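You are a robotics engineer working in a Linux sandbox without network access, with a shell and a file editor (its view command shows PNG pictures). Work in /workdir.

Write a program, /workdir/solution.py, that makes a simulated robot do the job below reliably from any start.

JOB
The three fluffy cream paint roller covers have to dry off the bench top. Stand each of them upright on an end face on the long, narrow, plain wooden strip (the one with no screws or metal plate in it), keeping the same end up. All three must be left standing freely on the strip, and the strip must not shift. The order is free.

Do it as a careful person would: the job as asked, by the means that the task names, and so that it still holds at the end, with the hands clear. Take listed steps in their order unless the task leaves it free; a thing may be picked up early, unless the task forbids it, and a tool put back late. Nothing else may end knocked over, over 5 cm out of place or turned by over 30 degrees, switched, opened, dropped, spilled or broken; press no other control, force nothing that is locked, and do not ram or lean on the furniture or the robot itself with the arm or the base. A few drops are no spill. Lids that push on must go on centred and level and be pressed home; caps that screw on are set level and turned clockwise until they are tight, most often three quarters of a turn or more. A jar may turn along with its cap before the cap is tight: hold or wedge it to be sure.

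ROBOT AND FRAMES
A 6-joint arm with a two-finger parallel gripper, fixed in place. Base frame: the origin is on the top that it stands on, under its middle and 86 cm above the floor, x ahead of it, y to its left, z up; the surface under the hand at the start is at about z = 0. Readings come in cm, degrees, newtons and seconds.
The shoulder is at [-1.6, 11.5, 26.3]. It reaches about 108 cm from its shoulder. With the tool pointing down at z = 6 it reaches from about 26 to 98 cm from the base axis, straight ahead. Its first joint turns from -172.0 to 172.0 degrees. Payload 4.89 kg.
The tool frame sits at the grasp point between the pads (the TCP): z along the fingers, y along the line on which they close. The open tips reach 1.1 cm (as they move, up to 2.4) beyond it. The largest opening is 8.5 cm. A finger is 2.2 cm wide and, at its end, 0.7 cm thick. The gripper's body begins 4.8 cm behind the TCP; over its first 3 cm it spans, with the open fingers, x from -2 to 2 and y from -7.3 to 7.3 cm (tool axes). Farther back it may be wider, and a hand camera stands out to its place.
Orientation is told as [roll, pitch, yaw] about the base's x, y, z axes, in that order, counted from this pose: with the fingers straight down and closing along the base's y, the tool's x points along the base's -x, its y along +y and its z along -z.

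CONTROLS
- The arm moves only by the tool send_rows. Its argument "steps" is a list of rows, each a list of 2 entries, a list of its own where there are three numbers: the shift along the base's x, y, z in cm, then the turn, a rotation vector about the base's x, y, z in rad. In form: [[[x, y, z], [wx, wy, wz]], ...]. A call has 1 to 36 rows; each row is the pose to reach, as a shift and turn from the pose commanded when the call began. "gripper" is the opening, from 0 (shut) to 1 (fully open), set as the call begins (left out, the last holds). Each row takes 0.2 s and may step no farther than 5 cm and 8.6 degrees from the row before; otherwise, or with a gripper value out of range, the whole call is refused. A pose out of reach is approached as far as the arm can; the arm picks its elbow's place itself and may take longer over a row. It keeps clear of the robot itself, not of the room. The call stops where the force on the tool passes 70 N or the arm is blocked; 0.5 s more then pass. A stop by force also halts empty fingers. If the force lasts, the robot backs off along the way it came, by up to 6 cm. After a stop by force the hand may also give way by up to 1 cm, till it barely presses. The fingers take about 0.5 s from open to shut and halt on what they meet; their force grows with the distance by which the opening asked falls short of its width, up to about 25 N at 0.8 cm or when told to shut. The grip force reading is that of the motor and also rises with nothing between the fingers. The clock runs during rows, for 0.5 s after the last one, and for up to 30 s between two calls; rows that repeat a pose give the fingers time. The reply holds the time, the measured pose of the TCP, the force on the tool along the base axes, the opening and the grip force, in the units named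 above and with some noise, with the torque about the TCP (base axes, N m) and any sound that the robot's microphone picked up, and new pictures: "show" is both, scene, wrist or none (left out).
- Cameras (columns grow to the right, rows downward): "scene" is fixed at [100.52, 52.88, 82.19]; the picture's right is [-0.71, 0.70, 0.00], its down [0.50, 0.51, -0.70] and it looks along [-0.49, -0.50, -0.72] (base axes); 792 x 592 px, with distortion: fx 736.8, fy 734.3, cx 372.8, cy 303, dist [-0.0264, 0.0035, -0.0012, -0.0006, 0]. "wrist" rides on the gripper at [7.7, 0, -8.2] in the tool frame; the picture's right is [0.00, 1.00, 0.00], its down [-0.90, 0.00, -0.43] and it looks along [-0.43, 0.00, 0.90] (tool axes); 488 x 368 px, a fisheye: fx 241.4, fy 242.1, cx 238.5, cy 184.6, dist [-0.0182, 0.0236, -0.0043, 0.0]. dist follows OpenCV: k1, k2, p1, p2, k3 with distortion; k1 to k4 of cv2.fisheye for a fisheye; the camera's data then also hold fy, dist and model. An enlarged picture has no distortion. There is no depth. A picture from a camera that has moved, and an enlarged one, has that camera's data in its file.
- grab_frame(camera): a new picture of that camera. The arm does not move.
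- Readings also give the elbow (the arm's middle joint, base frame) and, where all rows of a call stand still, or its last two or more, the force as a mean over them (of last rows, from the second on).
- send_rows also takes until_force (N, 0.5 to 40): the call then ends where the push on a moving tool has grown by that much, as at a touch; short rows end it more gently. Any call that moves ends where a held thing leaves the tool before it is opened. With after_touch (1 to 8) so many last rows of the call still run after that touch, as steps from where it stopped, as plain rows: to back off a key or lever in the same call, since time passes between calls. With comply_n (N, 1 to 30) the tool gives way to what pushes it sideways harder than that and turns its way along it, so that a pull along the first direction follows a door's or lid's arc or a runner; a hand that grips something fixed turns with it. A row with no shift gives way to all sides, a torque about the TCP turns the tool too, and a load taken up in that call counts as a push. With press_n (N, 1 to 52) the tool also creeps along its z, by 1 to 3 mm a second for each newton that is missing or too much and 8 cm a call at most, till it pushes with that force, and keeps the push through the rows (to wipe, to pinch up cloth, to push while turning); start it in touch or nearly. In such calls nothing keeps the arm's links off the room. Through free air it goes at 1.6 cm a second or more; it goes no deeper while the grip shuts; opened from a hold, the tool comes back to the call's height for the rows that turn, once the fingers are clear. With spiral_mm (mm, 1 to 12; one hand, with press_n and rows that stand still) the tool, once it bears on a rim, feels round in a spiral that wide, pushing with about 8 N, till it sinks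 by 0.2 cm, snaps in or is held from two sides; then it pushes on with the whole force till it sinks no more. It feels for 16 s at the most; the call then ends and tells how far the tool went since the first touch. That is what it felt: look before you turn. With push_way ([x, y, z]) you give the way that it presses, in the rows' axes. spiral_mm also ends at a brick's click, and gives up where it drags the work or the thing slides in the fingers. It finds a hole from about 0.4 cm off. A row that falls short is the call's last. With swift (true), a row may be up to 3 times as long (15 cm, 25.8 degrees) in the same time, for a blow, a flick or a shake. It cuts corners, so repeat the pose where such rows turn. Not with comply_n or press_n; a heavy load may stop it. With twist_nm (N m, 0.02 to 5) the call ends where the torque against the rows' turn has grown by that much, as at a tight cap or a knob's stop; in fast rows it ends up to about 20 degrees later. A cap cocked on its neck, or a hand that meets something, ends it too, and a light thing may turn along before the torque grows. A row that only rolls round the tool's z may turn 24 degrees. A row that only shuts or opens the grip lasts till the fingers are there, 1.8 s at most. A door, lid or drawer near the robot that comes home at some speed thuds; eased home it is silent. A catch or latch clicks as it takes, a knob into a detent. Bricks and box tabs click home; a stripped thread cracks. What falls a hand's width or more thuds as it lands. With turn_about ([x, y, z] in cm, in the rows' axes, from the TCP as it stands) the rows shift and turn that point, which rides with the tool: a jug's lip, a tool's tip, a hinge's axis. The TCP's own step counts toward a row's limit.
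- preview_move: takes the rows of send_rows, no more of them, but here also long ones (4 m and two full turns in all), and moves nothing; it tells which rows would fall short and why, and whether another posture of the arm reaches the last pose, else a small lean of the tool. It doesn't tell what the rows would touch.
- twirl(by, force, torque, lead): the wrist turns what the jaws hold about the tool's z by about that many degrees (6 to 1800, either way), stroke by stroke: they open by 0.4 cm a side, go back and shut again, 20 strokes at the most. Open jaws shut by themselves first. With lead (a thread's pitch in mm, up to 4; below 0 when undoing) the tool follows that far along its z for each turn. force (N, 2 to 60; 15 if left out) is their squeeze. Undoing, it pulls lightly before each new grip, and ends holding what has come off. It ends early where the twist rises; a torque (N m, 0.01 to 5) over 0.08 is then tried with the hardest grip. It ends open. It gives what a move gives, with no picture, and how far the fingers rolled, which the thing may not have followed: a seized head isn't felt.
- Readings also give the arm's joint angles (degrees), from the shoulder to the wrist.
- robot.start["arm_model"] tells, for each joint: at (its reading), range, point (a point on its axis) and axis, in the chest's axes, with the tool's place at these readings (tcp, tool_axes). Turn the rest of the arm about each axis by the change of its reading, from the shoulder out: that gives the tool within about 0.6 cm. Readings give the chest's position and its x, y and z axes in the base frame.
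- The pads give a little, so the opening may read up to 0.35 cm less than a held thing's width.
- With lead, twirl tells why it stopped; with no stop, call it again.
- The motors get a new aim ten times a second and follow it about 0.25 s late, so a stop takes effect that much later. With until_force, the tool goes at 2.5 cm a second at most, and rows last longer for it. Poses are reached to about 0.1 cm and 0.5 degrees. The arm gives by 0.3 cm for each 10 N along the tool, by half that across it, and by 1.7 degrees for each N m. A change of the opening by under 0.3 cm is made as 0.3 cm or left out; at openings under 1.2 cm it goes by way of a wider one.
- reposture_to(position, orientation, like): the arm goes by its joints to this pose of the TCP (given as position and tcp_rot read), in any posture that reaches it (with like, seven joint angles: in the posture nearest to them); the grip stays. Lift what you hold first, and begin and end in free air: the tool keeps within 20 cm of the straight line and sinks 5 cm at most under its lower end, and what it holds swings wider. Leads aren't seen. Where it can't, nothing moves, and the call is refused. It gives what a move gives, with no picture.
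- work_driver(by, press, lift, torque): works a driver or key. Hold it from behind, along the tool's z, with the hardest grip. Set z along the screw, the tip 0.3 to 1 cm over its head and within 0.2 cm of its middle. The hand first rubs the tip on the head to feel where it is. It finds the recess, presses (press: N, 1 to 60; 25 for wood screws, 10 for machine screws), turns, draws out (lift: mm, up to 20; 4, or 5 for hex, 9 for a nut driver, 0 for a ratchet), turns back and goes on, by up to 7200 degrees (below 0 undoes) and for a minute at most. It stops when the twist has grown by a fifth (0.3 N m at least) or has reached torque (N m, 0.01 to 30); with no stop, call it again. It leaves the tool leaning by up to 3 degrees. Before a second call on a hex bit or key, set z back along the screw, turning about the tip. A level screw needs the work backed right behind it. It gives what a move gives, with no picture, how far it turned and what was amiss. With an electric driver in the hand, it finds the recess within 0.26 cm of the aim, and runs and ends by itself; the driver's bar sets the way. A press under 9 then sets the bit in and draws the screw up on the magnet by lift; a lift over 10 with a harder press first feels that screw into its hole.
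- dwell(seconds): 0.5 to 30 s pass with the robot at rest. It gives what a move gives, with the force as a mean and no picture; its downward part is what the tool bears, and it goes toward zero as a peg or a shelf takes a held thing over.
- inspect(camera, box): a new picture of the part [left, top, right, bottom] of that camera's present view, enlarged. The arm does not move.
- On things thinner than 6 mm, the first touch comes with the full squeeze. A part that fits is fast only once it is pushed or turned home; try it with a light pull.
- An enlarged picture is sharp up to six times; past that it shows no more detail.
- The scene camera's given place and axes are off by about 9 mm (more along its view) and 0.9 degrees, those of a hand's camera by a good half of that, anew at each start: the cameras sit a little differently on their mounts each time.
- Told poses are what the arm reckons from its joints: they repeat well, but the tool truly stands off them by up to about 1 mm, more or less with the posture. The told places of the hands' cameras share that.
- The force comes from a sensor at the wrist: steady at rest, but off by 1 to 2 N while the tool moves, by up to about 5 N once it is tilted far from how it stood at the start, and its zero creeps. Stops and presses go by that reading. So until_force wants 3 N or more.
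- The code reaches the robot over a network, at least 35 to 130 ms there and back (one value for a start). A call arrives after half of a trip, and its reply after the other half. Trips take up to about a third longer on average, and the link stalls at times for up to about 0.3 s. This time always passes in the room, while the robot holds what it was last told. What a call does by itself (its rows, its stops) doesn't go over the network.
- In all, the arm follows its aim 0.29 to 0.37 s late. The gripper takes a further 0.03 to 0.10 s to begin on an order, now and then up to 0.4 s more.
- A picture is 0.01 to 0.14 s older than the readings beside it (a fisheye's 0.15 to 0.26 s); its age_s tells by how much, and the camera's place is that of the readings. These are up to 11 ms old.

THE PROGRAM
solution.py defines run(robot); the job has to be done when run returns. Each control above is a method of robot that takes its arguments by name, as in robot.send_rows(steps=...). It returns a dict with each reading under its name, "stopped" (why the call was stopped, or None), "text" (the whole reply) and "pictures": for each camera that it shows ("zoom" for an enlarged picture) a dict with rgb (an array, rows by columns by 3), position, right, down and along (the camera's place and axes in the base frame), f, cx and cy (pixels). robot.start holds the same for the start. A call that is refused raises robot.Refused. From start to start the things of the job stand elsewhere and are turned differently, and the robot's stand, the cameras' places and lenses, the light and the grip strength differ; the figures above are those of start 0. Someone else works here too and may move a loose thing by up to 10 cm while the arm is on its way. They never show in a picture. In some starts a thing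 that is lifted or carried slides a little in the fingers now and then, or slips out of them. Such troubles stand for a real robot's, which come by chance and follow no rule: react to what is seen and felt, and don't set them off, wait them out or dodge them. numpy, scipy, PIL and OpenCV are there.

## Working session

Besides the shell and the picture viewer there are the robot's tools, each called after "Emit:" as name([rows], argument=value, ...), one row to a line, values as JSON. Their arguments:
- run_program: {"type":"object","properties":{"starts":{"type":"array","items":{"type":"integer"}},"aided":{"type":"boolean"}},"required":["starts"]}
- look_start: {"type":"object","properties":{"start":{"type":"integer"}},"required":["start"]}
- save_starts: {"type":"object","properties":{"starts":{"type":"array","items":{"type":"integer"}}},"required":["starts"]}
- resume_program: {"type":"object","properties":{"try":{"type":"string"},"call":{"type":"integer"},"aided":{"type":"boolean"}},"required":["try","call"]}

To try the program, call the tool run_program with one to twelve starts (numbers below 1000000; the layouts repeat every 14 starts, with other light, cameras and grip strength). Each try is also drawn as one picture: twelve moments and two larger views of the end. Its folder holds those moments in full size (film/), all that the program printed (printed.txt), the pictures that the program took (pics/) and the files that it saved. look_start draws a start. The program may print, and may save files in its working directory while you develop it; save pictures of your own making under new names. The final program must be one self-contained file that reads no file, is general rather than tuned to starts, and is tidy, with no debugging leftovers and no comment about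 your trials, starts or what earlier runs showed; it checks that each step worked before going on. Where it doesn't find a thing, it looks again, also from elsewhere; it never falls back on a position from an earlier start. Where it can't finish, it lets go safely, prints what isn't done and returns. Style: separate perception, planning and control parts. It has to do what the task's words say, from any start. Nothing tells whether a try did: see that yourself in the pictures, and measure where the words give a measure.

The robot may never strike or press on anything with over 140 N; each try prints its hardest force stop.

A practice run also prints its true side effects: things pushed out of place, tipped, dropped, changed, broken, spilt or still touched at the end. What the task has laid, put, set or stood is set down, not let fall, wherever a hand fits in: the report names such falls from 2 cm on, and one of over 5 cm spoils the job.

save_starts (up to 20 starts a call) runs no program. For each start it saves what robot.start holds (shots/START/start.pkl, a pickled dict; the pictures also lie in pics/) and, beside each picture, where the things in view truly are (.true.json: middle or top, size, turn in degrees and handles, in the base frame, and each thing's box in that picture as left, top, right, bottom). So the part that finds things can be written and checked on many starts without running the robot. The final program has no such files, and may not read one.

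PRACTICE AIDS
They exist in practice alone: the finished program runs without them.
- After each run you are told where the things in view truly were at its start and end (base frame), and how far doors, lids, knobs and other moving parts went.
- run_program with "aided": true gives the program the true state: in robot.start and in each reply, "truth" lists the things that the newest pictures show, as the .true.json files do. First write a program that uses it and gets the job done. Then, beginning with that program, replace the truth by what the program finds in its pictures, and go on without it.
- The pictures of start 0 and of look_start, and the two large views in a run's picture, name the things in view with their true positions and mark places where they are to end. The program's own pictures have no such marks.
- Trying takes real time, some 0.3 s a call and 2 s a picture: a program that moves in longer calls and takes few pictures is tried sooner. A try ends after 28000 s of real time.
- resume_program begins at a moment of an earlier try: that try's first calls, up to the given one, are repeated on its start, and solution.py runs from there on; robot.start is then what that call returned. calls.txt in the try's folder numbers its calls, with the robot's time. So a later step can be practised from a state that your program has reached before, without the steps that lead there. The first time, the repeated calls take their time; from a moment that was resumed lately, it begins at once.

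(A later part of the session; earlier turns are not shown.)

Emit:
run_program(starts=[20300,31417,42534,53651,64768,75885,87002,98119,109236,120353,131470,142587], aided=false)

```text
start 20300: the program ran to its end; ended at 150 s after 53 calls; force stops 0; side effects: none; picture: runs/020_start20300/film.png
truly, at the start (base frame, cm): roller cover middle [55.3, -7.6, 11.5], turned -77.0 degrees; filler strip middle [54.2, 8.1, 1.0], turned 180.0 degrees; roller cover middle [69.0, -5.0, 11.5], turned -108.0 degrees; roller cover middle [90.8, 4.2, 11.5], turned -143.0 degrees; wall cleat first screw middle [42.5, 27.0, 5.4], slid to 0.0 (shut 0.0, open 1.6); wall cleat second screw middle [51.5, 27.0, 5.4], slid to 0.0 (shut 0.0, open 1.6); pilot drill middle [46.1, 57.3, 14.7], turned 75.0 degrees; wall cleat middle [51.5, 27.0, 1.9], turned 0.0 degrees; wall cleat third screw middle [60.5, 27.0, 5.4], slid to 0.0 (shut 0.0, open 1.6); old blocking second screw middle [27.5, 25.0, 3.9], slid to 1.65 (shut 0.0, open 1.6); screw gun direction switch middle [64.4, 55.1, 17.6], slid to -0.4 (shut -0.4, open 0.4); screw gun middle [64.1, 55.3, 14.7], turned 80.0 degrees; pilot drill chuck middle [48.5, 66.4, 20.8], turned to 0.0 degrees (shut 0.0, open 360.0); old blocking middle [22.5, 25.0, 1.9], turned 0.0 degrees; old blocking first screw middle [17.5, 25.0, 3.9], slid to 1.65 (shut 0.0, open 1.6); pilot drill battery middle [46.0, 57.0, 2.8], turned 75.0 degrees
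truly, at the end (base frame, cm): roller cover middle [54.0, 8.0, 13.5], turned -70.0 degrees; filler strip middle [54.2, 8.1, 1.0], turned 180.0 degrees; roller cover middle [65.9, 8.0, 13.5], turned -104.0 degrees; roller cover middle [78.1, 8.1, 13.5], turned -144.0 degrees; wall cleat third screw middle [60.5, 27.0, 5.4], slid to 0.0 (shut 0.0, open 1.6)
truly, parts that move: wall cleat first screw slides from 0 (shut) to 16 (open) mm: 0 at the start, 0 to 0 on the way, 0 at the end; wall cleat second screw slides from 0 (shut) to 16 (open) mm: 0 at the start, 0 to 0 on the way, 0 at the end; wall cleat third screw slides from 0 (shut) to 16 (open) mm: 0 at the start, 0 to 0 on the way, 0 at the end; old blocking second screw slides from 0 (shut) to 16 (open) mm: 16.5 at the start, 16.5 to 16.5 on the way, 16.5 at the end; screw gun direction switch slides from -4 (shut) to 4 (open) mm: -4 at the start, -4 to -4 on the way, -4 at the end; pilot drill chuck turns from 0 (shut) to 360 (open) degrees: 0 at the start, 0 to 0 on the way, 0 at the end; old blocking first screw slides from 0 (shut) to 16 (open) mm: 16.5 at the start, 16.5 to 16.5 on the way, 16.5 at the end; moisture meter measure button slides from 0 (shut) to 4 (open) mm: -0 at the start, -0 to -0 on the way, -0 at the end
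All covers stand on the strip.

start 31417: the program ran to its end; ended at 150 s after 54 calls; force stops 0; side effects: none; picture: runs/020_start31417/film.png
truly, at the start (base frame, cm): roller cover middle [44.1, -7.8, 11.5], turned -12.0 degrees; filler strip middle [56.1, 4.8, 1.0], turned 175.0 degrees; roller cover middle [66.7, -6.4, 11.5], turned 177.0 degrees; roller cover middle [99.9, 3.9, 11.5], turned -93.0 degrees
truly, at the end (base frame, cm): roller cover middle [45.7, 5.5, 13.5], turned -5.0 degrees; filler strip middle [56.1, 4.8, 1.0], turned 175.0 degrees; roller cover middle [68.0, 3.5, 13.5], turned 177.0 degrees; roller cover middle [79.8, 2.5, 13.5], turned -102.0 degrees; wall cleat third screw middle [65.0, 22.3, 5.4], slid to 0.0 (shut 0.0, open 1.6); wall cleat second screw middle [56.0, 22.3, 5.4], slid to 0.0 (shut 0.0, open 1.6)
truly, parts that move: wall cleat third screw slides from 0 (shut) to 16 (open) mm: 0 at the start, 0 to 0 on the way, 0 at the end; wall cleat second screw slides from 0 (shut) to 16 (open) mm: 0 at the start, 0 to 0 on the way, 0 at the end; wall cleat first screw slides from 0 (shut) to 16 (open) mm: 0 at the start, 0 to 0 on the way, 0 at the end; old blocking second screw slides from 0 (shut) to 16 (open) mm: 16.5 at the start, 16.5 to 16.5 on the way, 16.5 at the end; old blocking first screw slides from 0 (shut) to 16 (open) mm: 16.5 at the start, 16.5 to 16.5 on the way, 16.5 at the end
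All covers stand on the strip.

start 42534: the program ran to its end; ended at 161 s after 57 calls; force stops 0; side effects: none; picture: runs/020_start42534/film.png
truly, at the start (base frame, cm): roller cover middle [50.3, -6.9, 11.5], turned -23.0 degrees; filler strip middle [57.8, 9.2, 1.0], turned 2.0 degrees; roller cover middle [76.7, -7.3, 11.5], turned -169.0 degrees; roller cover middle [92.2, -8.2, 11.5], turned 45.0 degrees; wall cleat first screw middle [46.8, 27.0, 5.4], slid to 0.0 (shut 0.0, open 1.6); old blocking second screw middle [31.8, 25.0, 3.9], slid to 1.65 (shut 0.0, open 1.6); wall cleat second screw middle [55.8, 27.0, 5.4], slid to 0.0 (shut 0.0, open 1.6); wall cleat middle [55.8, 27.0, 1.9], turned 0.0 degrees; old blocking middle [26.8, 25.0, 1.9], turned 0.0 degrees; old blocking first screw middle [21.8, 25.0, 3.9], slid to 1.65 (shut 0.0, open 1.6); wall cleat third screw middle [64.8, 27.0, 5.4], slid to 0.0 (shut 0.0, open 1.6); pilot drill middle [41.1, 57.3, 14.7], turned 75.0 degrees; screw gun direction switch middle [59.4, 55.1, 17.6], slid to -0.4 (shut -0.4, open 0.4); screw gun middle [59.1, 55.3, 14.7], turned 80.0 degrees; pilot drill battery middle [41.0, 57.0, 2.8], turned 75.0 degrees
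truly, at the end (base frame, cm): roller cover middle [49.3, 8.9, 13.5], turned -12.0 degrees; filler strip middle [57.8, 9.2, 1.0], turned 2.0 degrees; roller cover middle [69.5, 9.6, 13.5], turned -161.0 degrees; roller cover middle [81.3, 9.9, 13.5], turned 83.0 degrees; wall cleat third screw middle [64.8, 27.0, 5.4], slid to 0.0 (shut 0.0, open 1.6)
truly, parts that move: wall cleat first screw slides from 0 (shut) to 16 (open) mm: 0 at the start, 0 to 0 on the way, 0 at the end; old blocking second screw slides from 0 (shut) to 16 (open) mm: 16.5 at the start, 16.5 to 16.5 on the way, 16.5 at the end; wall cleat second screw slides from 0 (shut) to 16 (open) mm: 0 at the start, 0 to 0 on the way, 0 at the end; old blocking first screw slides from 0 (shut) to 16 (open) mm: 16.5 at the start, 16.5 to 16.5 on the way, 16.5 at the end; wall cleat third screw slides from 0 (shut) to 16 (open) mm: 0 at the start, 0 to 0 on the way, 0 at the end; screw gun direction switch slides from -4 (shut) to 4 (open) mm: -4 at the start, -4 to -4 on the way, -4 at the end; laser level switch turns from -25 (shut) to 25 (open) degrees: -25 at the start, -25 to -25 on the way, -25 at the end
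All covers stand on the strip.

start 53651: the program ran to its end; ended at 190 s after 66 calls; force stops 0; side effects: none; picture: runs/020_start53651/film.png
truly, at the start (base frame, cm): roller cover middle [104.5, -8.4, 11.5], turned -13.0 degrees; filler strip middle [65.4, -10.0, 1.0], turned 180.0 degrees; roller cover middle [50.3, 6.9, 11.5], turned 173.0 degrees; roller cover middle [31.8, 6.7, 11.5], turned 26.0 degrees; screw gun direction switch middle [45.6, -55.1, 17.6], slid to -0.4 (shut -0.4, open 0.4); screw gun middle [45.9, -55.3, 14.7], turned -100.0 degrees; screw gun chuck middle [44.3, -64.5, 20.8], turned to 0.0 degrees (shut 0.0, open 360.0); pilot drill middle [63.9, -57.3, 14.7], turned -105.0 degrees; moisture meter measure button middle [29.0, -45.3, 3.4], slid to -0.0 (shut 0.0, open 0.4); drawer front middle [42.4, -25.0, 1.0], turned 180.0 degrees; pilot drill chuck middle [61.5, -66.4, 20.8], turned to 0.0 degrees (shut 0.0, open 360.0); wall cleat third screw middle [60.4, -27.0, 5.4], slid to 0.0 (shut 0.0, open 1.6); screw gun battery middle [46.0, -55.0, 2.8], turned -100.0 degrees; moisture meter middle [29.0, -47.0, 1.3], turned -180.0 degrees; laser measure measure button middle [19.0, -45.5, 3.6], slid to -0.0 (shut 0.0, open 0.4); laser measure middle [19.0, -47.0, 1.4], turned -180.0 degrees
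truly, at the end (base frame, cm): roller cover middle [89.2, -10.0, 13.5], turned -8.0 degrees; filler strip middle [65.4, -10.0, 1.0], turned -180.0 degrees; roller cover middle [53.4, -10.2, 13.5], turned 165.0 degrees; roller cover middle [41.4, -10.3, 13.5], turned 13.0 degrees; wall cleat first screw middle [78.4, -27.0, 5.4], slid to 0.0 (shut 0.0, open 1.6); wall cleat second screw middle [69.4, -27.0, 5.4], slid to 0.0 (shut 0.0, open 1.6); wall cleat third screw middle [60.4, -27.0, 5.4], slid to 0.0 (shut 0.0, open 1.6); wall cleat middle [69.4, -27.0, 1.9], turned 180.0 degrees; old blocking second screw middle [93.4, -25.0, 3.9], slid to 1.65 (shut 0.0, open 1.6); old blocking middle [98.4, -25.0, 1.9], turned 180.0 degrees
truly, parts that move: screw gun direction switch slides from -4 (shut) to 4 (open) mm: -4 at the start, -4 to -4 on the way, -4 at the end; screw gun chuck turns from 0 (shut) to 360 (open) degrees: 0 at the start, 0 to 0 on the way, 0 at the end; moisture meter measure button slides from 0 (shut) to 4 (open) mm: -0 at the start, -0 to -0 on the way, -0 at the end; pilot drill chuck turns from 0 (shut) to 360 (open) degrees: 0 at the start, 0 to 0 on the way, 0 at the end; wall cleat third screw slides from 0 (shut) to 16 (open) mm: 0 at the start, 0 to 0 on the way, 0 at the end; laser measure measure button slides from 0 (shut) to 4 (open) mm: -0 at the start, -0 to -0 on the way, -0 at the end; wall cleat first screw slides from 0 (shut) to 16 (open) mm: 0 at the start, 0 to 0 on the way, 0 at the end; wall cleat second screw slides from 0 (shut) to 16 (open) mm: 0 at the start, 0 to 0 on the way, 0 at the end
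All covers stand on the strip.

start 64768: the program ran to its end; ended at 158 s after 55 calls; force stops 0; side effects: none; picture: runs/020_start64768/film.png
truly, at the start (base frame, cm): roller cover middle [37.0, -8.8, 11.5], turned 89.0 degrees; filler strip middle [52.0, 10.0, 1.0], turned 0.0 degrees; roller cover middle [56.8, -2.1, 11.5], turned -76.0 degrees; roller cover middle [76.5, -8.6, 11.5], turned 82.0 degrees; wall cleat third screw middle [57.0, 27.0, 5.4], slid to 0.0 (shut 0.0, open 1.6); wall cleat second screw middle [48.0, 27.0, 5.4], slid to 0.0 (shut 0.0, open 1.6); wall cleat first screw middle [39.0, 27.0, 5.4], slid to 0.0 (shut 0.0, open 1.6); wall cleat middle [48.0, 27.0, 1.9], turned 0.0 degrees; drawer front middle [75.0, 25.0, 1.0], turned 0.0 degrees; old blocking second screw middle [24.0, 25.0, 3.9], slid to 1.65 (shut 0.0, open 1.6); screw gun direction switch middle [64.4, 55.1, 17.6], slid to -0.4 (shut -0.4, open 0.4); screw gun middle [64.1, 55.3, 14.7], turned 80.0 degrees; pilot drill direction switch middle [46.4, 57.1, 17.6], slid to -0.4 (shut -0.4, open 0.4); pilot drill middle [46.1, 57.3, 14.7], turned 75.0 degrees
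truly, at the end (base frame, cm): roller cover middle [35.7, 10.0, 13.5], turned 106.0 degrees; filler strip middle [52.0, 10.0, 1.0], turned 0.0 degrees; roller cover middle [55.5, 10.0, 13.5], turned -73.0 degrees; roller cover middle [75.6, 9.9, 13.5], turned 90.0 degrees; wall cleat third screw middle [57.0, 27.0, 5.4], slid to 0.0 (shut 0.0, open 1.6)
truly, parts that move: wall cleat third screw slides from 0 (shut) to 16 (open) mm: 0 at the start, 0 to 0 on the way, 0 at the end; wall cleat second screw slides from 0 (shut) to 16 (open) mm: 0 at the start, 0 to 0 on the way, 0 at the end; wall cleat first screw slides from 0 (shut) to 16 (open) mm: 0 at the start, 0 to 0 on the way, 0 at the end; old blocking second screw slides from 0 (shut) to 16 (open) mm: 16.5 at the start, 16.5 to 16.5 on the way, 16.5 at the end; screw gun direction switch slides from -4 (shut) to 4 (open) mm: -4 at the start, -4 to -4 on the way, -4 at the end; pilot drill direction switch slides from -4 (shut) to 4 (open) mm: -4 at the start, -4 to -4 on the way, -4 at the end; old blocking first screw slides from 0 (shut) to 16 (open) mm: 16.5 at the start, 16.5 to 16.5 on the way, 16.5 at the end
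All covers stand on the strip.

start 75885: the program ran to its end; ended at 158 s after 58 calls; force stops 0; side effects: none; picture: runs/020_start75885/film.png
truly, at the start (base frame, cm): roller cover middle [107.5, -0.9, 11.5], turned 80.0 degrees; filler strip middle [61.1, -8.7, 1.0], turned -178.0 degrees; roller cover middle [82.9, 3.4, 11.5], turned 93.0 degrees; roller cover middle [39.1, 3.8, 11.5], turned -14.0 degrees; drawer front middle [51.2, -25.0, 1.0], turned 180.0 degrees; screw gun direction switch middle [55.6, -55.1, 17.6], slid to -0.4 (shut -0.4, open 0.4); screw gun middle [55.9, -55.3, 14.7], turned -100.0 degrees; wall cleat third screw middle [69.2, -27.0, 5.4], slid to 0.0 (shut 0.0, open 1.6); moisture meter measure button middle [39.0, -45.3, 3.4], slid to -0.0 (shut 0.0, open 0.4); screw gun trigger middle [55.5, -58.0, 16.1], slid to -0.0 (shut 0.0, open 0.8); laser measure measure button middle [29.0, -45.5, 3.6], slid to -0.0 (shut 0.0, open 0.4); moisture meter middle [39.0, -47.0, 1.3], turned -180.0 degrees; screw gun chuck middle [54.3, -64.5, 20.8], turned to 0.0 degrees (shut 0.0, open 360.0)
truly, at the end (base frame, cm): roller cover middle [84.9, -7.9, 13.5], turned 83.0 degrees; filler strip middle [61.1, -8.7, 1.0], turned -178.0 degrees; roller cover middle [69.1, -8.4, 13.5], turned 137.0 degrees; roller cover middle [38.9, -9.5, 13.5], turned -18.0 degrees; wall cleat third screw middle [69.2, -27.0, 5.4], slid to 0.0 (shut 0.0, open 1.6); wall cleat second screw middle [78.2, -27.0, 5.4], slid to 0.0 (shut 0.0, open 1.6); wall cleat first screw middle [87.2, -27.0, 5.4], slid to 0.0 (shut 0.0, open 1.6); wall cleat middle [78.2, -27.0, 1.9], turned 180.0 degrees
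truly, parts that move: screw gun direction switch slides from -4 (shut) to 4 (open) mm: -4 at the start, -4 to -4 on the way, -4 at the end; wall cleat third screw slides from 0 (shut) to 16 (open) mm: 0 at the start, 0 to 0 on the way, 0 at the end; moisture meter measure button slides from 0 (shut) to 4 (open) mm: -0 at the start, -0 to -0 on the way, -0 at the end; screw gun trigger slides from 0 (shut) to 8 (open) mm: -0 at the start, -0 to -0 on the way, -0 at the end; laser measure measure button slides from 0 (shut) to 4 (open) mm: -0 at the start, -0 to -0 on the way, -0 at the end; screw gun chuck turns from 0 (shut) to 360 (open) degrees: 0 at the start, 0 to 0 on the way, 0 at the end; wall cleat second screw slides from 0 (shut) to 16 (open) mm: 0 at the start, 0 to 0 on the way, 0 at the end; wall cleat first screw slides from 0 (shut) to 16 (open) mm: 0 at the start, 0 to 0 on the way, 0 at the end
All covers stand on the strip.

start 87002: the program ran to its end; ended at 151 s after 54 calls; force stops 0; side effects: none; picture: runs/020_start87002/film.png
truly, at the start (base frame, cm): roller cover middle [71.0, -73.7, 11.5], turned 123.0 degrees; filler strip middle [39.6, -53.7, 1.0], turned 135.0 degrees; roller cover middle [61.9, -51.8, 11.5], turned 49.0 degrees; roller cover middle [41.1, -41.4, 11.5], turned -13.0 degrees
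truly, at the end (base frame, cm): roller cover middle [56.4, -70.4, 13.5], turned 126.0 degrees; filler strip middle [39.6, -53.7, 1.0], turned 135.0 degrees; roller cover middle [47.9, -62.2, 13.5], turned 48.0 degrees; roller cover middle [33.8, -48.0, 13.5], turned -8.0 degrees; wall cleat first screw middle [36.8, -75.0, 5.4], slid to 0.0 (shut 0.0, open 1.6); wall cleat second screw middle [30.4, -68.6, 5.4], slid to 0.0 (shut 0.0, open 1.6); wall cleat third screw middle [24.0, -62.2, 5.4], slid to 0.0 (shut 0.0, open 1.6); wall cleat middle [30.4, -68.6, 1.9], turned 135.0 degrees; old blocking second screw middle [48.8, -84.1, 3.9], slid to 1.65 (shut 0.0, open 1.6); old blocking middle [52.3, -87.7, 1.9], turned 135.0 degrees
truly, parts that move: wall cleat first screw slides from 0 (shut) to 16 (open) mm: 0 at the start, 0 to 0 on the way, 0 at the end; wall cleat second screw slides from 0 (shut) to 16 (open) mm: 0 at the start, 0 to 0 on the way, 0 at the end; wall cleat third screw slides from 0 (shut) to 16 (open) mm: 0 at the start, 0 to 0 on the way, 0 at the end; old blocking second screw slides from 0 (shut) to 16 (open) mm: 16.5 at the start, 16.5 to 16.5 on the way, 16.5 at the end; old blocking first screw slides from 0 (shut) to 16 (open) mm: 16.5 at the start, 16.5 to 16.5 on the way, 16.5 at the end; moisture meter measure button slides from 0 (shut) to 4 (open) mm: -0 at the start, -0 to -0 on the way, -0 at the end
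All covers stand on the strip.

start 98119: the program ran to its end; ended at 151 s after 55 calls; force stops 0; side effects: none; picture: runs/020_start98119/film.png
truly, at the start (base frame, cm): roller cover middle [64.4, -4.6, 11.5], turned -33.0 degrees; filler strip middle [60.0, 5.9, 1.0], turned 0.0 degrees; roller cover middle [54.1, -4.6, 11.5], turned -144.0 degrees; roller cover middle [108.5, -5.8, 11.5], turned -73.0 degrees
truly, at the end (base frame, cm): roller cover middle [65.8, 5.8, 13.5], turned -28.0 degrees; filler strip middle [60.0, 5.9, 1.0], turned 0.0 degrees; roller cover middle [53.9, 6.0, 13.5], turned -139.0 degrees; roller cover middle [83.6, 5.9, 13.5], turned -71.0 degrees; wall cleat third screw middle [65.0, 22.9, 5.4], slid to 0.0 (shut 0.0, open 1.6)
truly, parts that move: wall cleat third screw slides from 0 (shut) to 16 (open) mm: 0 at the start, 0 to 0 on the way, 0 at the end; wall cleat second screw slides from 0 (shut) to 16 (open) mm: 0 at the start, 0 to 0 on the way, 0 at the end; wall cleat first screw slides from 0 (shut) to 16 (open) mm: 0 at the start, 0 to 0 on the way, 0 at the end; old blocking second screw slides from 0 (shut) to 16 (open) mm: 16.5 at the start, 16.5 to 16.5 on the way, 16.5 at the end; laser level switch turns from -25 (shut) to 25 (open) degrees: -25 at the start, -25 to -25 on the way, -25 at the end; old blocking first screw slides from 0 (shut) to 16 (open) mm: 16.5 at the start, 16.5 to 16.5 on the way, 16.5 at the end
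All covers stand on the strip.

start 109236: the program ran to its end; ended at 164 s after 57 calls; force stops 0; side effects: none; picture: runs/020_start109236/film.png
truly, at the start (base frame, cm): roller cover middle [53.4, -4.0, 11.5], turned 92.0 degrees; filler strip middle [60.0, 6.4, 1.0], turned 0.0 degrees; roller cover middle [69.8, -5.1, 11.5], turned -6.0 degrees; roller cover middle [110.6, -8.1, 11.5], turned -74.0 degrees
truly, at the end (base frame, cm): roller cover middle [53.9, 6.4, 13.5], turned 99.0 degrees; filler strip middle [60.0, 6.4, 1.0], turned 0.0 degrees; roller cover middle [70.1, 6.5, 13.5], turned 0.0 degrees; roller cover middle [84.2, 6.5, 13.5], turned -70.0 degrees; wall cleat third screw middle [65.0, 23.4, 5.4], slid to 0.0 (shut 0.0, open 1.6)
truly, parts that move: wall cleat third screw slides from 0 (shut) to 16 (open) mm: 0 at the start, 0 to 0 on the way, 0 at the end; wall cleat second screw slides from 0 (shut) to 16 (open) mm: 0 at the start, 0 to 0 on the way, 0 at the end; wall cleat first screw slides from 0 (shut) to 16 (open) mm: 0 at the start, 0 to 0 on the way, 0 at the end; old blocking second screw slides from 0 (shut) to 16 (open) mm: 16.5 at the start, 16.5 to 16.5 on the way, 16.5 at the end; laser level switch turns from -25 (shut) to 25 (open) degrees: -25 at the start, -25 to -25 on the way, -25 at the end; moisture meter measure button slides from 0 (shut) to 4 (open) mm: -0 at the start, -0 to -0 on the way, -0 at the end; old blocking first screw slides from 0 (shut) to 16 (open) mm: 16.5 at the start, 16.5 to 16.5 on the way, 16.5 at the end
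All covers stand on the strip.

start 120353: the program ran to its end; ended at 172 s after 61 calls; force stops 0; side effects: none; picture: runs/020_start120353/film.png
truly, at the start (base frame, cm): roller cover middle [110.1, 0.3, 11.5], turned -67.0 degrees; filler strip middle [80.0, -13.1, 1.0], turned 180.0 degrees; roller cover middle [79.8, 6.1, 11.5], turned 58.0 degrees; roller cover middle [37.0, 10.0, 11.5], turned -106.0 degrees; drawer front middle [57.0, -28.1, 1.0], turned 180.0 degrees
truly, at the end (base frame, cm): roller cover middle [103.6, -13.1, 13.5], turned -81.0 degrees; filler strip middle [80.0, -13.1, 1.0], turned -180.0 degrees; roller cover middle [80.0, -13.0, 13.5], turned 54.0 degrees; roller cover middle [55.9, -13.1, 13.5], turned -124.0 degrees; wall cleat third screw middle [75.0, -30.1, 5.4], slid to 0.0 (shut 0.0, open 1.6); wall cleat first screw middle [93.0, -30.1, 5.4], slid to 0.0 (shut 0.0, open 1.6); wall cleat middle [84.0, -30.1, 1.9], turned 180.0 degrees; screw gun direction switch middle [75.6, -55.1, 17.6], slid to -0.4 (shut -0.4, open 0.4); screw gun middle [75.9, -55.3, 14.7], turned -100.0 degrees
truly, parts that move: wall cleat second screw slides from 0 (shut) to 16 (open) mm: 0 at the start, 0 to 0 on the way, 0 at the end; wall cleat third screw slides from 0 (shut) to 16 (open) mm: 0 at the start, 0 to 0 on the way, 0 at the end; wall cleat first screw slides from 0 (shut) to 16 (open) mm: 0 at the start, 0 to 0 on the way, 0 at the end; screw gun direction switch slides from -4 (shut) to 4 (open) mm: -4 at the start, -4 to -4 on the way, -4 at the end; old blocking second screw slides from 0 (shut) to 16 (open) mm: 16.5 at the start, 16.5 to 16.5 on the way, 16.5 at the end; old blocking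 first screw slides from 0 (shut) to 16 (open) mm: 16.5 at the start, 16.5 to 16.5 on the way, 16.5 at the end; moisture meter measure button slides from 0 (shut) to 4 (open) mm: -0 at the start, -0 to -0 on the way, -0 at the end
All covers stand on the strip.

start 131470: the program ran to its end; ended at 150 s after 51 calls; force stops 0; side effects: none; picture: runs/020_start131470/film.png
truly, at the start (base frame, cm): roller cover middle [92.2, -3.6, 11.5], turned 145.0 degrees; filler strip middle [56.3, -10.0, 1.0], turned 180.0 degrees; roller cover middle [52.1, -1.3, 11.5], turned 6.0 degrees; roller cover middle [37.0, 5.6, 11.5], turned -34.0 degrees; wall cleat third screw middle [51.3, -27.0, 5.4], slid to 0.0 (shut 0.0, open 1.6); wall cleat second screw middle [60.3, -27.0, 5.4], slid to 0.0 (shut 0.0, open 1.6); screw gun direction switch middle [45.6, -55.1, 17.6], slid to -0.4 (shut -0.4, open 0.4); screw gun middle [45.9, -55.3, 14.7], turned -100.0 degrees; wall cleat middle [60.3, -27.0, 1.9], turned 180.0 degrees; drawer front middle [33.3, -25.0, 1.0], turned 180.0 degrees; wall cleat first screw middle [69.3, -27.0, 5.4], slid to 0.0 (shut 0.0, open 1.6); pilot drill direction switch middle [63.6, -57.1, 17.6], slid to -0.4 (shut -0.4, open 0.4); pilot drill middle [63.9, -57.3, 14.7], turned -105.0 degrees; moisture meter measure button middle [29.0, -45.3, 3.4], slid to -0.0 (shut 0.0, open 0.4); screw gun chuck middle [44.3, -64.5, 20.8], turned to 0.0 degrees (shut 0.0, open 360.0); pilot drill trigger middle [63.2, -59.9, 16.1], slid to -0.0 (shut 0.0, open 0.8)
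truly, at the end (base frame, cm): roller cover middle [79.7, -9.9, 13.5], turned 148.0 degrees; filler strip middle [56.3, -10.0, 1.0], turned -180.0 degrees; roller cover middle [52.0, -9.8, 13.5], turned 8.0 degrees; roller cover middle [36.1, -9.9, 13.5], turned -45.0 degrees; wall cleat second screw middle [60.3, -27.0, 5.4], slid to 0.0 (shut 0.0, open 1.6); wall cleat third screw middle [51.3, -27.0, 5.4], slid to 0.0 (shut 0.0, open 1.6); wall cleat middle [60.3, -27.0, 1.9], turned 180.0 degrees; old blocking second screw middle [84.3, -25.0, 3.9], slid to 1.65 (shut 0.0, open 1.6); old blocking middle [89.3, -25.0, 1.9], turned 180.0 degrees
truly, parts that move: wall cleat third screw slides from 0 (shut) to 16 (open) mm: 0 at the start, 0 to 0 on the way, 0 at the end; wall cleat second screw slides from 0 (shut) to 16 (open) mm: 0 at the start, 0 to 0 on the way, 0 at the end; screw gun direction switch slides from -4 (shut) to 4 (open) mm: -4 at the start, -4 to -4 on the way, -4 at the end; wall cleat first screw slides from 0 (shut) to 16 (open) mm: 0 at the start, 0 to 0 on the way, 0 at the end; pilot drill direction switch slides from -4 (shut) to 4 (open) mm: -4 at the start, -4 to -4 on the way, -4 at the end; moisture meter measure button slides from 0 (shut) to 4 (open) mm: -0 at the start, -0 to -0 on the way, -0 at the end; screw gun chuck turns from 0 (shut) to 360 (open) degrees: 0 at the start, 0 to 0 on the way, 0 at the end; pilot drill trigger slides from 0 (shut) to 8 (open) mm: -0 at the start, -0 to -0 on the way, -0 at the end
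All covers stand on the strip.

start 142587: the program ran to its end; ended at 174 s after 62 calls; force stops 0; side effects: none; picture: runs/020_start142587/film.png
truly, at the start (base frame, cm): roller cover middle [18.7, -25.4, 11.5], turned -101.0 degrees; filler strip middle [49.4, -28.4, 1.0], turned -45.0 degrees; roller cover middle [46.4, -51.0, 11.5], turned -148.0 degrees; roller cover middle [64.0, -77.4, 11.5], turned 120.0 degrees; wall cleat second screw middle [58.6, -13.6, 5.4], slid to 0.0 (shut 0.0, open 1.6); wall cleat first screw middle [52.2, -7.2, 5.4], slid to 0.0 (shut 0.0, open 1.6)
truly, at the end (base frame, cm): roller cover middle [32.4, -11.4, 13.5], turned -82.0 degrees; filler strip middle [49.4, -28.4, 1.0], turned -45.0 degrees; roller cover middle [57.8, -36.7, 13.5], turned -142.0 degrees; roller cover middle [66.0, -45.1, 13.5], turned 129.0 degrees; wall cleat third screw middle [64.9, -19.9, 5.4], slid to 0.0 (shut 0.0, open 1.6)
truly, parts that move: wall cleat second screw slides from 0 (shut) to 16 (open) mm: 0 at the start, 0 to 0 on the way, 0 at the end; wall cleat first screw slides from 0 (shut) to 16 (open) mm: 0 at the start, 0 to 0 on the way, 0 at the end; wall cleat third screw slides from 0 (shut) to 16 (open) mm: 0 at the start, 0 to 0 on the way, 0 at the end; old blocking second screw slides from 0 (shut) to 16 (open) mm: 16.5 at the start, 16.5 to 16.5 on the way, 16.5 at the end; laser level switch turns from -25 (shut) to 25 (open) degrees: -25 at the start, -25 to -25 on the way, -25 at the end; moisture meter measure button slides from 0 (shut) to 4 (open) mm: -0 at the start, -0 to -0 on the way, -0 at the end; laser measure measure button slides from 0 (shut) to 4 (open) mm: -0 at the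 start, -0 to -0 on the way, -0 at the end; screw gun direction switch slides from -4 (shut) to 4 (open) mm: -4 at the start, -4 to -4 on the way, -4 at the end
All covers stand on the strip.
```

Emit:
run_program(starts=[153704,164821,280012,350013,420005,490008,560009,630011,700003,770001,840007,910010], aided=false)

```text
start 153704: the program ran to its end; ended at 173 s after 58 calls; force stops 0; side effects: none; picture: runs/021_start153704/film.png
truly, at the start (base frame, cm): roller cover middle [110.4, -0.1, 11.5], turned -32.0 degrees; filler strip middle [71.9, -9.8, 1.0], turned 179.0 degrees; roller cover middle [84.7, 5.9, 11.5], turned -67.0 degrees; roller cover middle [30.9, 10.1, 11.5], turned 112.0 degrees
truly, at the end (base frame, cm): roller cover middle [95.3, -10.1, 13.5], turned -48.0 degrees; filler strip middle [71.9, -9.8, 1.0], turned 179.0 degrees; roller cover middle [83.8, -10.0, 13.5], turned -72.0 degrees; roller cover middle [48.1, -9.6, 13.5], turned 89.0 degrees; wall cleat first screw middle [79.5, -27.0, 5.4], slid to 0.0 (shut 0.0, open 1.6); wall cleat second screw middle [70.5, -27.0, 5.4], slid to 0.0 (shut 0.0, open 1.6); old blocking second screw middle [94.5, -25.0, 3.9], slid to 1.65 (shut 0.0, open 1.6); wall cleat middle [70.5, -27.0, 1.9], turned 180.0 degrees; old blocking middle [99.5, -25.0, 1.9], turned 180.0 degrees; wall cleat third screw middle [61.5, -27.0, 5.4], slid to 0.0 (shut 0.0, open 1.6); old blocking first screw middle [104.5, -25.0, 3.9], slid to 1.65 (shut 0.0, open 1.6)
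truly, parts that move: wall cleat first screw slides from 0 (shut) to 16 (open) mm: 0 at the start, 0 to 0 on the way, 0 at the end; wall cleat second screw slides from 0 (shut) to 16 (open) mm: 0 at the start, 0 to 0 on the way, 0 at the end; old blocking second screw slides from 0 (shut) to 16 (open) mm: 16.5 at the start, 16.5 to 16.5 on the way, 16.5 at the end; wall cleat third screw slides from 0 (shut) to 16 (open) mm: 0 at the start, 0 to 0 on the way, 0 at the end; old blocking first screw slides from 0 (shut) to 16 (open) mm: 16.5 at the start, 16.5 to 16.5 on the way, 16.5 at the end
All covers stand on the strip.

start 164821: the program ran to its end; ended at 153 s after 55 calls; force stops 0; side effects: none; picture: runs/021_start164821/film.png
truly, at the start (base frame, cm): roller cover middle [60.0, -5.6, 11.5], turned 43.0 degrees; filler strip middle [64.5, 10.0, 1.0], turned 0.0 degrees; roller cover middle [50.9, -1.2, 11.5], turned -78.0 degrees; roller cover middle [80.2, -9.2, 11.5], turned 157.0 degrees
truly, at the end (base frame, cm): roller cover middle [66.1, 9.9, 13.5], turned 54.0 degrees; filler strip middle [64.5, 10.0, 1.0], turned 0.0 degrees; roller cover middle [50.4, 10.0, 13.5], turned -75.0 degrees; roller cover middle [80.7, 10.2, 13.5], turned 162.0 degrees; wall cleat third screw middle [69.5, 27.0, 5.4], slid to 0.0 (shut 0.0, open 1.6)
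truly, parts that move: wall cleat second screw slides from 0 (shut) to 16 (open) mm: 0 at the start, 0 to 0 on the way, 0 at the end; wall cleat third screw slides from 0 (shut) to 16 (open) mm: 0 at the start, 0 to 0 on the way, 0 at the end; wall cleat first screw slides from 0 (shut) to 16 (open) mm: 0 at the start, 0 to 0 on the way, 0 at the end; old blocking second screw slides from 0 (shut) to 16 (open) mm: 16.5 at the start, 16.5 to 16.5 on the way, 16.5 at the end; moisture meter measure button slides from 0 (shut) to 4 (open) mm: -0 at the start, -0 to -0 on the way, -0 at the end; old blocking first screw slides from 0 (shut) to 16 (open) mm: 16.5 at the start, 16.5 to 16.5 on the way, 16.5 at the end
All covers stand on the strip.

start 280012: the program ran to its end; ended at 180 s after 60 calls; force stops 0; side effects: none; picture: runs/021_start280012/film.png
truly, at the start (base frame, cm): roller cover middle [110.4, -0.1, 11.5], turned -32.0 degrees; filler strip middle [71.9, -9.8, 1.0], turned 179.0 degrees; roller cover middle [84.7, 5.9, 11.5], turned -67.0 degrees; roller cover middle [30.9, 10.1, 11.5], turned 112.0 degrees
truly, at the end (base frame, cm): roller cover middle [95.7, -10.1, 13.5], turned -46.0 degrees; filler strip middle [71.9, -9.8, 1.0], turned 179.0 degrees; roller cover middle [83.8, -9.9, 13.5], turned -72.0 degrees; roller cover middle [47.7, -9.6, 13.5], turned 89.0 degrees; wall cleat first screw middle [79.5, -27.0, 5.4], slid to 0.0 (shut 0.0, open 1.6); wall cleat second screw middle [70.5, -27.0, 5.4], slid to 0.0 (shut 0.0, open 1.6); wall cleat middle [70.5, -27.0, 1.9], turned 180.0 degrees; old blocking middle [99.5, -25.0, 1.9], turned 180.0 degrees; wall cleat third screw middle [61.5, -27.0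, 5.4], slid to 0.0 (shut 0.0, open 1.6)
truly, parts that move: wall cleat first screw slides from 0 (shut) to 16 (open) mm: 0 at the start, 0 to 0 on the way, 0 at the end; wall cleat second screw slides from 0 (shut) to 16 (open) mm: 0 at the start, 0 to 0 on the way, 0 at the end; wall cleat third screw slides from 0 (shut) to 16 (open) mm: 0 at the start, 0 to 0 on the way, 0 at the end; pilot drill direction switch slides from -4 (shut) to 4 (open) mm: -4 at the start, -4 to -4 on the way, -4 at the end; screw gun direction switch slides from -4 (shut) to 4 (open) mm: -4 at the start, -4 to -4 on the way, -4 at the end; old blocking first screw slides from 0 (shut) to 16 (open) mm: 16.5 at the start, 16.5 to 16.5 on the way, 16.5 at the end; old blocking second screw slides from 0 (shut) to 16 (open) mm: 16.5 at the start, 16.5 to 16.5 on the way, 16.5 at the end; laser level switch turns from -25 (shut) to 25 (open) degrees: -25 at the start, -25 to -25 on the way, -25 at the end
All covers stand on the strip.

start 350013: the program ran to its end; ended at 156 s after 56 calls; force stops 0; side effects: none; picture: runs/021_start350013/film.png
truly, at the start (base frame, cm): roller cover middle [60.0, -5.6, 11.5], turned 43.0 degrees; filler strip middle [64.5, 10.0, 1.0], turned 0.0 degrees; roller cover middle [50.9, -1.2, 11.5], turned -78.0 degrees; roller cover middle [80.2, -9.2, 11.5], turned 157.0 degrees
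truly, at the end (base frame, cm): roller cover middle [64.3, 10.0, 13.5], turned 45.0 degrees; filler strip middle [64.5, 10.0, 1.0], turned 0.0 degrees; roller cover middle [50.0, 9.8, 13.5], turned -75.0 degrees; roller cover middle [80.1, 10.1, 13.5], turned 162.0 degrees; wall cleat third screw middle [69.5, 27.0, 5.4], slid to 0.0 (shut 0.0, open 1.6)
truly, parts that move: wall cleat third screw slides from 0 (shut) to 16 (open) mm: 0 at the start, 0 to 0 on the way, 0 at the end; wall cleat second screw slides from 0 (shut) to 16 (open) mm: 0 at the start, 0 to 0 on the way, 0 at the end; wall cleat first screw slides from 0 (shut) to 16 (open) mm: 0 at the start, 0 to 0 on the way, 0 at the end; old blocking second screw slides from 0 (shut) to 16 (open) mm: 16.5 at the start, 16.5 to 16.5 on the way, 16.5 at the end; old blocking first screw slides from 0 (shut) to 16 (open) mm: 16.5 at the start, 16.5 to 16.5 on the way, 16.5 at the end; pilot drill direction switch slides from -4 (shut) to 4 (open) mm: -4 at the start, -4 to -4 on the way, -4 at the end; moisture meter measure button slides from 0 (shut) to 4 (open) mm: -0 at the start, -0 to -0 on the way, -0 at the end
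All covers stand on the strip.

start 420005: the program ran to its end; ended at 158 s after 57 calls; force stops 0; side effects: none; picture: runs/021_start420005/film.png
truly, at the start (base frame, cm): roller cover middle [107.5, -0.9, 11.5], turned 80.0 degrees; filler strip middle [61.1, -8.7, 1.0], turned -178.0 degrees; roller cover middle [82.9, 3.4, 11.5], turned 93.0 degrees; roller cover middle [39.1, 3.8, 11.5], turned -14.0 degrees; wall cleat third screw middle [69.2, -27.0, 5.4], slid to 0.0 (shut 0.0, open 1.6); drawer front middle [51.2, -25.0, 1.0], turned 180.0 degrees; wall cleat second screw middle [78.2, -27.0, 5.4], slid to 0.0 (shut 0.0, open 1.6); wall cleat middle [78.2, -27.0, 1.9], turned 180.0 degrees; wall cleat first screw middle [87.2, -27.0, 5.4], slid to 0.0 (shut 0.0, open 1.6); screw gun direction switch middle [55.6, -55.1, 17.6], slid to -0.4 (shut -0.4, open 0.4)
truly, at the end (base frame, cm): roller cover middle [84.7, -7.8, 13.5], turned 83.0 degrees; filler strip middle [61.1, -8.7, 1.0], turned -178.0 degrees; roller cover middle [67.1, -8.8, 13.5], turned 138.0 degrees; roller cover middle [39.1, -9.3, 13.5], turned -18.0 degrees; wall cleat third screw middle [69.2, -27.0, 5.4], slid to 0.0 (shut 0.0, open 1.6); wall cleat second screw middle [78.2, -27.0, 5.4], slid to 0.0 (shut 0.0, open 1.6); wall cleat first screw middle [87.2, -27.0, 5.4], slid to 0.0 (shut 0.0, open 1.6); wall cleat middle [78.2, -27.0, 1.9], turned 180.0 degrees
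truly, parts that move: wall cleat third screw slides from 0 (shut) to 16 (open) mm: 0 at the start, 0 to 0 on the way, 0 at the end; wall cleat second screw slides from 0 (shut) to 16 (open) mm: 0 at the start, 0 to 0 on the way, 0 at the end; wall cleat first screw slides from 0 (shut) to 16 (open) mm: 0 at the start, 0 to 0 on the way, 0 at the end; screw gun direction switch slides from -4 (shut) to 4 (open) mm: -4 at the start, -4 to -4 on the way, -4 at the end; old blocking second screw slides from 0 (shut) to 16 (open) mm: 16.5 at the start, 16.5 to 16.5 on the way, 16.5 at the end; old blocking first screw slides from 0 (shut) to 16 (open) mm: 16.5 at the start, 16.5 to 16.5 on the way, 16.5 at the end
All covers stand on the strip.

start 490008: the program ran to its end; ended at 155 s after 57 calls; force stops 0; side effects: none; picture: runs/021_start490008/film.png
truly, at the start (base frame, cm): roller cover middle [53.4, -4.0, 11.5], turned 92.0 degrees; filler strip middle [60.0, 6.4, 1.0], turned 0.0 degrees; roller cover middle [69.8, -5.1, 11.5], turned -6.0 degrees; roller cover middle [110.6, -8.1, 11.5], turned -74.0 degrees; wall cleat second screw middle [56.0, 23.4, 5.4], slid to 0.0 (shut 0.0, open 1.6); wall cleat first screw middle [47.0, 23.4, 5.4], slid to 0.0 (shut 0.0, open 1.6); wall cleat third screw middle [65.0, 23.4, 5.4], slid to 0.0 (shut 0.0, open 1.6); wall cleat middle [56.0, 23.4, 1.9], turned 0.0 degrees
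truly, at the end (base frame, cm): roller cover middle [54.0, 6.2, 13.5], turned 97.0 degrees; filler strip middle [60.0, 6.4, 1.0], turned 0.0 degrees; roller cover middle [69.9, 6.4, 13.5], turned 0.0 degrees; roller cover middle [83.8, 6.6, 13.5], turned -71.0 degrees; wall cleat third screw middle [65.0, 23.4, 5.4], slid to 0.0 (shut 0.0, open 1.6)
truly, parts that move: wall cleat second screw slides from 0 (shut) to 16 (open) mm: 0 at the start, 0 to 0 on the way, 0 at the end; wall cleat first screw slides from 0 (shut) to 16 (open) mm: 0 at the start, 0 to 0 on the way, 0 at the end; wall cleat third screw slides from 0 (shut) to 16 (open) mm: 0 at the start, 0 to 0 on the way, 0 at the end; laser level switch turns from -25 (shut) to 25 (open) degrees: -25 at the start, -25 to -25 on the way, -25 at the end; moisture meter measure button slides from 0 (shut) to 4 (open) mm: -0 at the start, -0 to -0 on the way, -0 at the end; old blocking second screw slides from 0 (shut) to 16 (open) mm: 16.5 at the start, 16.5 to 16.5 on the way, 16.5 at the end
All covers stand on the strip.

start 560009: the program ran to its end; ended at 166 s after 61 calls; force stops 0; side effects: none; picture: runs/021_start560009/film.png
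truly, at the start (base frame, cm): 
truly, at the end (base frame, cm): roller cover middle [103.9, -13.2, 13.5], turned -81.0 degrees; filler strip middle [80.0, -13.1, 1.0], turned -180.0 degrees; roller cover middle [79.3, -13.1, 13.5], turned 53.0 degrees; roller cover middle [55.7, -13.1, 13.5], turned -124.0 degrees; wall cleat second screw middle [84.0, -30.1, 5.4], slid to 0.0 (shut 0.0, open 1.6); wall cleat third screw middle [75.0, -30.1, 5.4], slid to 0.0 (shut 0.0, open 1.6); wall cleat middle [84.0, -30.1, 1.9], turned 180.0 degrees; screw gun direction switch middle [75.6, -55.1, 17.6], slid to -0.4 (shut -0.4, open 0.4); screw gun middle [75.9, -55.3, 14.7], turned -100.0 degrees
truly, parts that move: wall cleat third screw slides from 0 (shut) to 16 (open) mm: 0 at the start, 0 to 0 on the way, 0 at the end; wall cleat second screw slides from 0 (shut) to 16 (open) mm: 0 at the start, 0 to 0 on the way, 0 at the end; screw gun direction switch slides from -4 (shut) to 4 (open) mm: -4 at the start, -4 to -4 on the way, -4 at the end; moisture meter measure button slides from 0 (shut) to 4 (open) mm: -0 at the start, -0 to -0 on the way, -0 at the end; wall cleat first screw slides from 0 (shut) to 16 (open) mm: 0 at the start, 0 to 0 on the way, 0 at the end; old blocking second screw slides from 0 (shut) to 16 (open) mm: 16.5 at the start, 16.5 to 16.5 on the way, 16.5 at the end; old blocking first screw slides from 0 (shut) to 16 (open) mm: 16.5 at the start, 16.5 to 16.5 on the way, 16.5 at the end
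All covers stand on the strip.

start 630011: the program ran to its end; ended at 208 s after 72 calls; force stops 0; side effects: none; picture: runs/021_start630011/film.png
truly, at the start (base frame, cm): roller cover middle [18.7, -25.4, 11.5], turned -101.0 degrees; filler strip middle [49.4, -28.4, 1.0], turned -45.0 degrees; roller cover middle [46.4, -51.0, 11.5], turned -148.0 degrees; roller cover middle [64.0, -77.4, 11.5], turned 120.0 degrees; wall cleat middle [58.6, -13.6, 1.9], turned -45.0 degrees; old blocking second screw middle [40.2, 2.0, 3.9], slid to 1.65 (shut 0.0, open 1.6); screw gun direction switch middle [81.0, -3.0, 17.6], slid to -0.4 (shut -0.4, open 0.4); screw gun middle [80.9, -2.6, 14.7], turned 35.0 degrees; pilot drill direction switch middle [69.7, 11.1, 17.6], slid to -0.4 (shut -0.4, open 0.4); pilot drill middle [69.6, 11.5, 14.7], turned 30.0 degrees; old blocking middle [36.6, 5.5, 1.9], turned -45.0 degrees
truly, at the end (base frame, cm): roller cover middle [32.5, -11.3, 13.5], turned -83.0 degrees; filler strip middle [49.4, -28.4, 1.0], turned -45.0 degrees; roller cover middle [57.9, -37.0, 13.5], turned -150.0 degrees; roller cover middle [66.2, -45.4, 13.5], turned 127.0 degrees; wall cleat third screw middle [64.9, -19.9, 5.4], slid to 0.0 (shut 0.0, open 1.6)
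truly, parts that move: old blocking second screw slides from 0 (shut) to 16 (open) mm: 16.5 at the start, 16.5 to 16.5 on the way, 16.5 at the end; screw gun direction switch slides from -4 (shut) to 4 (open) mm: -4 at the start, -4 to -4 on the way, -4 at the end; pilot drill direction switch slides from -4 (shut) to 4 (open) mm: -4 at the start, -4 to -4 on the way, -4 at the end; wall cleat third screw slides from 0 (shut) to 16 (open) mm: 0 at the start, 0 to 0 on the way, 0 at the end; wall cleat first screw slides from 0 (shut) to 16 (open) mm: 0 at the start, 0 to 0 on the way, 0 at the end; laser level switch turns from -25 (shut) to 25 (open) degrees: -25 at the start, -25 to -25 on the way, -25 at the end; wall cleat second screw slides from 0 (shut) to 16 (open) mm: 0 at the start, 0 to 0 on the way, 0 at the end; moisture meter measure button slides from 0 (shut) to 4 (open) mm: -0 at the start, -0 to -0 on the way, -0 at the end
All covers stand on the strip.

start 700003: the program ran to its end; ended at 189 s after 64 calls; force stops 0; side effects: none; picture: runs/021_start700003/film.png
truly, at the start (base frame, cm): roller cover middle [104.5, -8.4, 11.5], turned -13.0 degrees; filler strip middle [65.4, -10.0, 1.0], turned 180.0 degrees; roller cover middle [50.3, 6.9, 11.5], turned 173.0 degrees; roller cover middle [31.8, 6.7, 11.5], turned 26.0 degrees; wall cleat third screw middle [60.4, -27.0, 5.4], slid to 0.0 (shut 0.0, open 1.6)
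truly, at the end (base frame, cm): roller cover middle [88.5, -10.2, 13.5], turned -9.0 degrees; filler strip middle [65.4, -10.0, 1.0], turned -180.0 degrees; roller cover middle [53.1, -9.9, 13.5], turned 179.0 degrees; roller cover middle [41.3, -9.7, 13.5], turned 9.0 degrees; wall cleat first screw middle [78.4, -27.0, 5.4], slid to 0.0 (shut 0.0, open 1.6); wall cleat second screw middle [69.4, -27.0, 5.4], slid to 0.0 (shut 0.0, open 1.6); wall cleat third screw middle [60.4, -27.0, 5.4], slid to 0.0 (shut 0.0, open 1.6); wall cleat middle [69.4, -27.0, 1.9], turned 180.0 degrees; old blocking second screw middle [93.4, -25.0, 3.9], slid to 1.65 (shut 0.0, open 1.6); old blocking middle [98.4, -25.0, 1.9], turned 180.0 degrees
truly, parts that move: wall cleat third screw slides from 0 (shut) to 16 (open) mm: 0 at the start, 0 to 0 on the way, 0 at the end; wall cleat first screw slides from 0 (shut) to 16 (open) mm: 0 at the start, 0 to 0 on the way, 0 at the end; wall cleat second screw slides from 0 (shut) to 16 (open) mm: 0 at the start, 0 to 0 on the way, 0 at the end; old blocking second screw slides from 0 (shut) to 16 (open) mm: 16.5 at the start, 16.5 to 16.5 on the way, 16.5 at the end; old blocking first screw slides from 0 (shut) to 16 (open) mm: 16.5 at the start, 16.5 to 16.5 on the way, 16.5 at the end; moisture meter measure button slides from 0 (shut) to 4 (open) mm: -0 at the start, -0 to -0 on the way, -0 at the end
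All covers stand on the strip.

start 770001: the program ran to its end; ended at 150 s after 54 calls; force stops 0; side effects: none; picture: runs/021_start770001/film.png
truly, at the start (base frame, cm): roller cover middle [44.1, -7.8, 11.5], turned -12.0 degrees; filler strip middle [56.1, 4.8, 1.0], turned 175.0 degrees; roller cover middle [66.7, -6.4, 11.5], turned 177.0 degrees; roller cover middle [99.9, 3.9, 11.5], turned -93.0 degrees; wall cleat first screw middle [47.0, 22.3, 5.4], slid to 0.0 (shut 0.0, open 1.6); wall cleat second screw middle [56.0, 22.3, 5.4], slid to 0.0 (shut 0.0, open 1.6); old blocking middle [27.0, 20.3, 1.9], turned 0.0 degrees; old blocking first screw middle [22.0, 20.3, 3.9], slid to 1.65 (shut 0.0, open 1.6); wall cleat middle [56.0, 22.3, 1.9], turned 0.0 degrees; wall cleat third screw middle [65.0, 22.3, 5.4], slid to 0.0 (shut 0.0, open 1.6)
truly, at the end (base frame, cm): roller cover middle [45.9, 5.8, 13.5], turned -5.0 degrees; filler strip middle [56.1, 4.8, 1.0], turned 175.0 degrees; roller cover middle [67.9, 3.8, 13.5], turned 177.0 degrees; roller cover middle [79.6, 2.8, 13.5], turned -103.0 degrees; wall cleat third screw middle [65.0, 22.3, 5.4], slid to 0.0 (shut 0.0, open 1.6); wall cleat second screw middle [56.0, 22.3, 5.4], slid to 0.0 (shut 0.0, open 1.6)
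truly, parts that move: wall cleat first screw slides from 0 (shut) to 16 (open) mm: 0 at the start, 0 to 0 on the way, 0 at the end; wall cleat second screw slides from 0 (shut) to 16 (open) mm: 0 at the start, 0 to 0 on the way, 0 at the end; old blocking first screw slides from 0 (shut) to 16 (open) mm: 16.5 at the start, 16.5 to 16.5 on the way, 16.5 at the end; wall cleat third screw slides from 0 (shut) to 16 (open) mm: 0 at the start, 0 to 0 on the way, 0 at the end; old blocking second screw slides from 0 (shut) to 16 (open) mm: 16.5 at the start, 16.5 to 16.5 on the way, 16.5 at the end
All covers stand on the strip.

start 840007: the program ran to its end; ended at 157 s after 55 calls; force stops 0; side effects: none; picture: runs/021_start840007/film.png
truly, at the start (base frame, cm): roller cover middle [64.4, -4.6, 11.5], turned -33.0 degrees; filler strip middle [60.0, 5.9, 1.0], turned 0.0 degrees; roller cover middle [54.1, -4.6, 11.5], turned -144.0 degrees; roller cover middle [108.5, -5.8, 11.5], turned -73.0 degrees
truly, at the end (base frame, cm): roller cover middle [65.8, 5.9, 13.5], turned -28.0 degrees; filler strip middle [60.0, 5.9, 1.0], turned 0.0 degrees; roller cover middle [54.1, 6.0, 13.5], turned -138.0 degrees; roller cover middle [83.5, 6.1, 13.5], turned -70.0 degrees; wall cleat third screw middle [65.0, 22.9, 5.4], slid to 0.0 (shut 0.0, open 1.6)
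truly, parts that move: wall cleat third screw slides from 0 (shut) to 16 (open) mm: 0 at the start, 0 to 0 on the way, 0 at the end; wall cleat second screw slides from 0 (shut) to 16 (open) mm: 0 at the start, 0 to 0 on the way, 0 at the end; wall cleat first screw slides from 0 (shut) to 16 (open) mm: 0 at the start, 0 to 0 on the way, 0 at the end; old blocking second screw slides from 0 (shut) to 16 (open) mm: 16.5 at the start, 16.5 to 16.5 on the way, 16.5 at the end; laser level switch turns from -25 (shut) to 25 (open) degrees: -25 at the start, -25 to -25 on the way, -25 at the end
All covers stand on the strip.

start 910010: the program ran to its end; ended at 150 s after 52 calls; force stops 0; side effects: none; picture: runs/021_start910010/film.png
truly, at the start (base frame, cm): roller cover middle [92.2, -3.6, 11.5], turned 145.0 degrees; filler strip middle [56.3, -10.0, 1.0], turned 180.0 degrees; roller cover middle [52.1, -1.3, 11.5], turned 6.0 degrees; roller cover middle [37.0, 5.6, 11.5], turned -34.0 degrees; wall cleat third screw middle [51.3, -27.0, 5.4], slid to 0.0 (shut 0.0, open 1.6); wall cleat second screw middle [60.3, -27.0, 5.4], slid to 0.0 (shut 0.0, open 1.6); wall cleat middle [60.3, -27.0, 1.9], turned 180.0 degrees; wall cleat first screw middle [69.3, -27.0, 5.4], slid to 0.0 (shut 0.0, open 1.6); drawer front middle [33.3, -25.0, 1.0], turned 180.0 degrees
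truly, at the end (base frame, cm): roller cover middle [80.0, -10.1, 13.5], turned 147.0 degrees; filler strip middle [56.3, -10.0, 1.0], turned -180.0 degrees; roller cover middle [52.3, -10.1, 13.5], turned 9.0 degrees; roller cover middle [36.1, -9.8, 13.5], turned -45.0 degrees; wall cleat first screw middle [69.3, -27.0, 5.4], slid to 0.0 (shut 0.0, open 1.6); wall cleat second screw middle [60.3, -27.0, 5.4], slid to 0.0 (shut 0.0, open 1.6); wall cleat third screw middle [51.3, -27.0, 5.4], slid to 0.0 (shut 0.0, open 1.6); wall cleat middle [60.3, -27.0, 1.9], turned 180.0 degrees; old blocking second screw middle [84.3, -25.0, 3.9], slid to 1.65 (shut 0.0, open 1.6); old blocking middle [89.3, -25.0, 1.9], turned 180.0 degrees
truly, parts that move: wall cleat third screw slides from 0 (shut) to 16 (open) mm: 0 at the start, 0 to 0 on the way, 0 at the end; wall cleat second screw slides from 0 (shut) to 16 (open) mm: 0 at the start, 0 to 0 on the way, 0 at the end; wall cleat first screw slides from 0 (shut) to 16 (open) mm: 0 at the start, 0 to 0 on the way, 0 at the end; old blocking second screw slides from 0 (shut) to 16 (open) mm: 16.5 at the start, 16.5 to 16.5 on the way, 16.5 at the end; old blocking first screw slides from 0 (shut) to 16 (open) mm: 16.5 at the start, 16.5 to 16.5 on the way, 16.5 at the end
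All covers stand on the strip.
```

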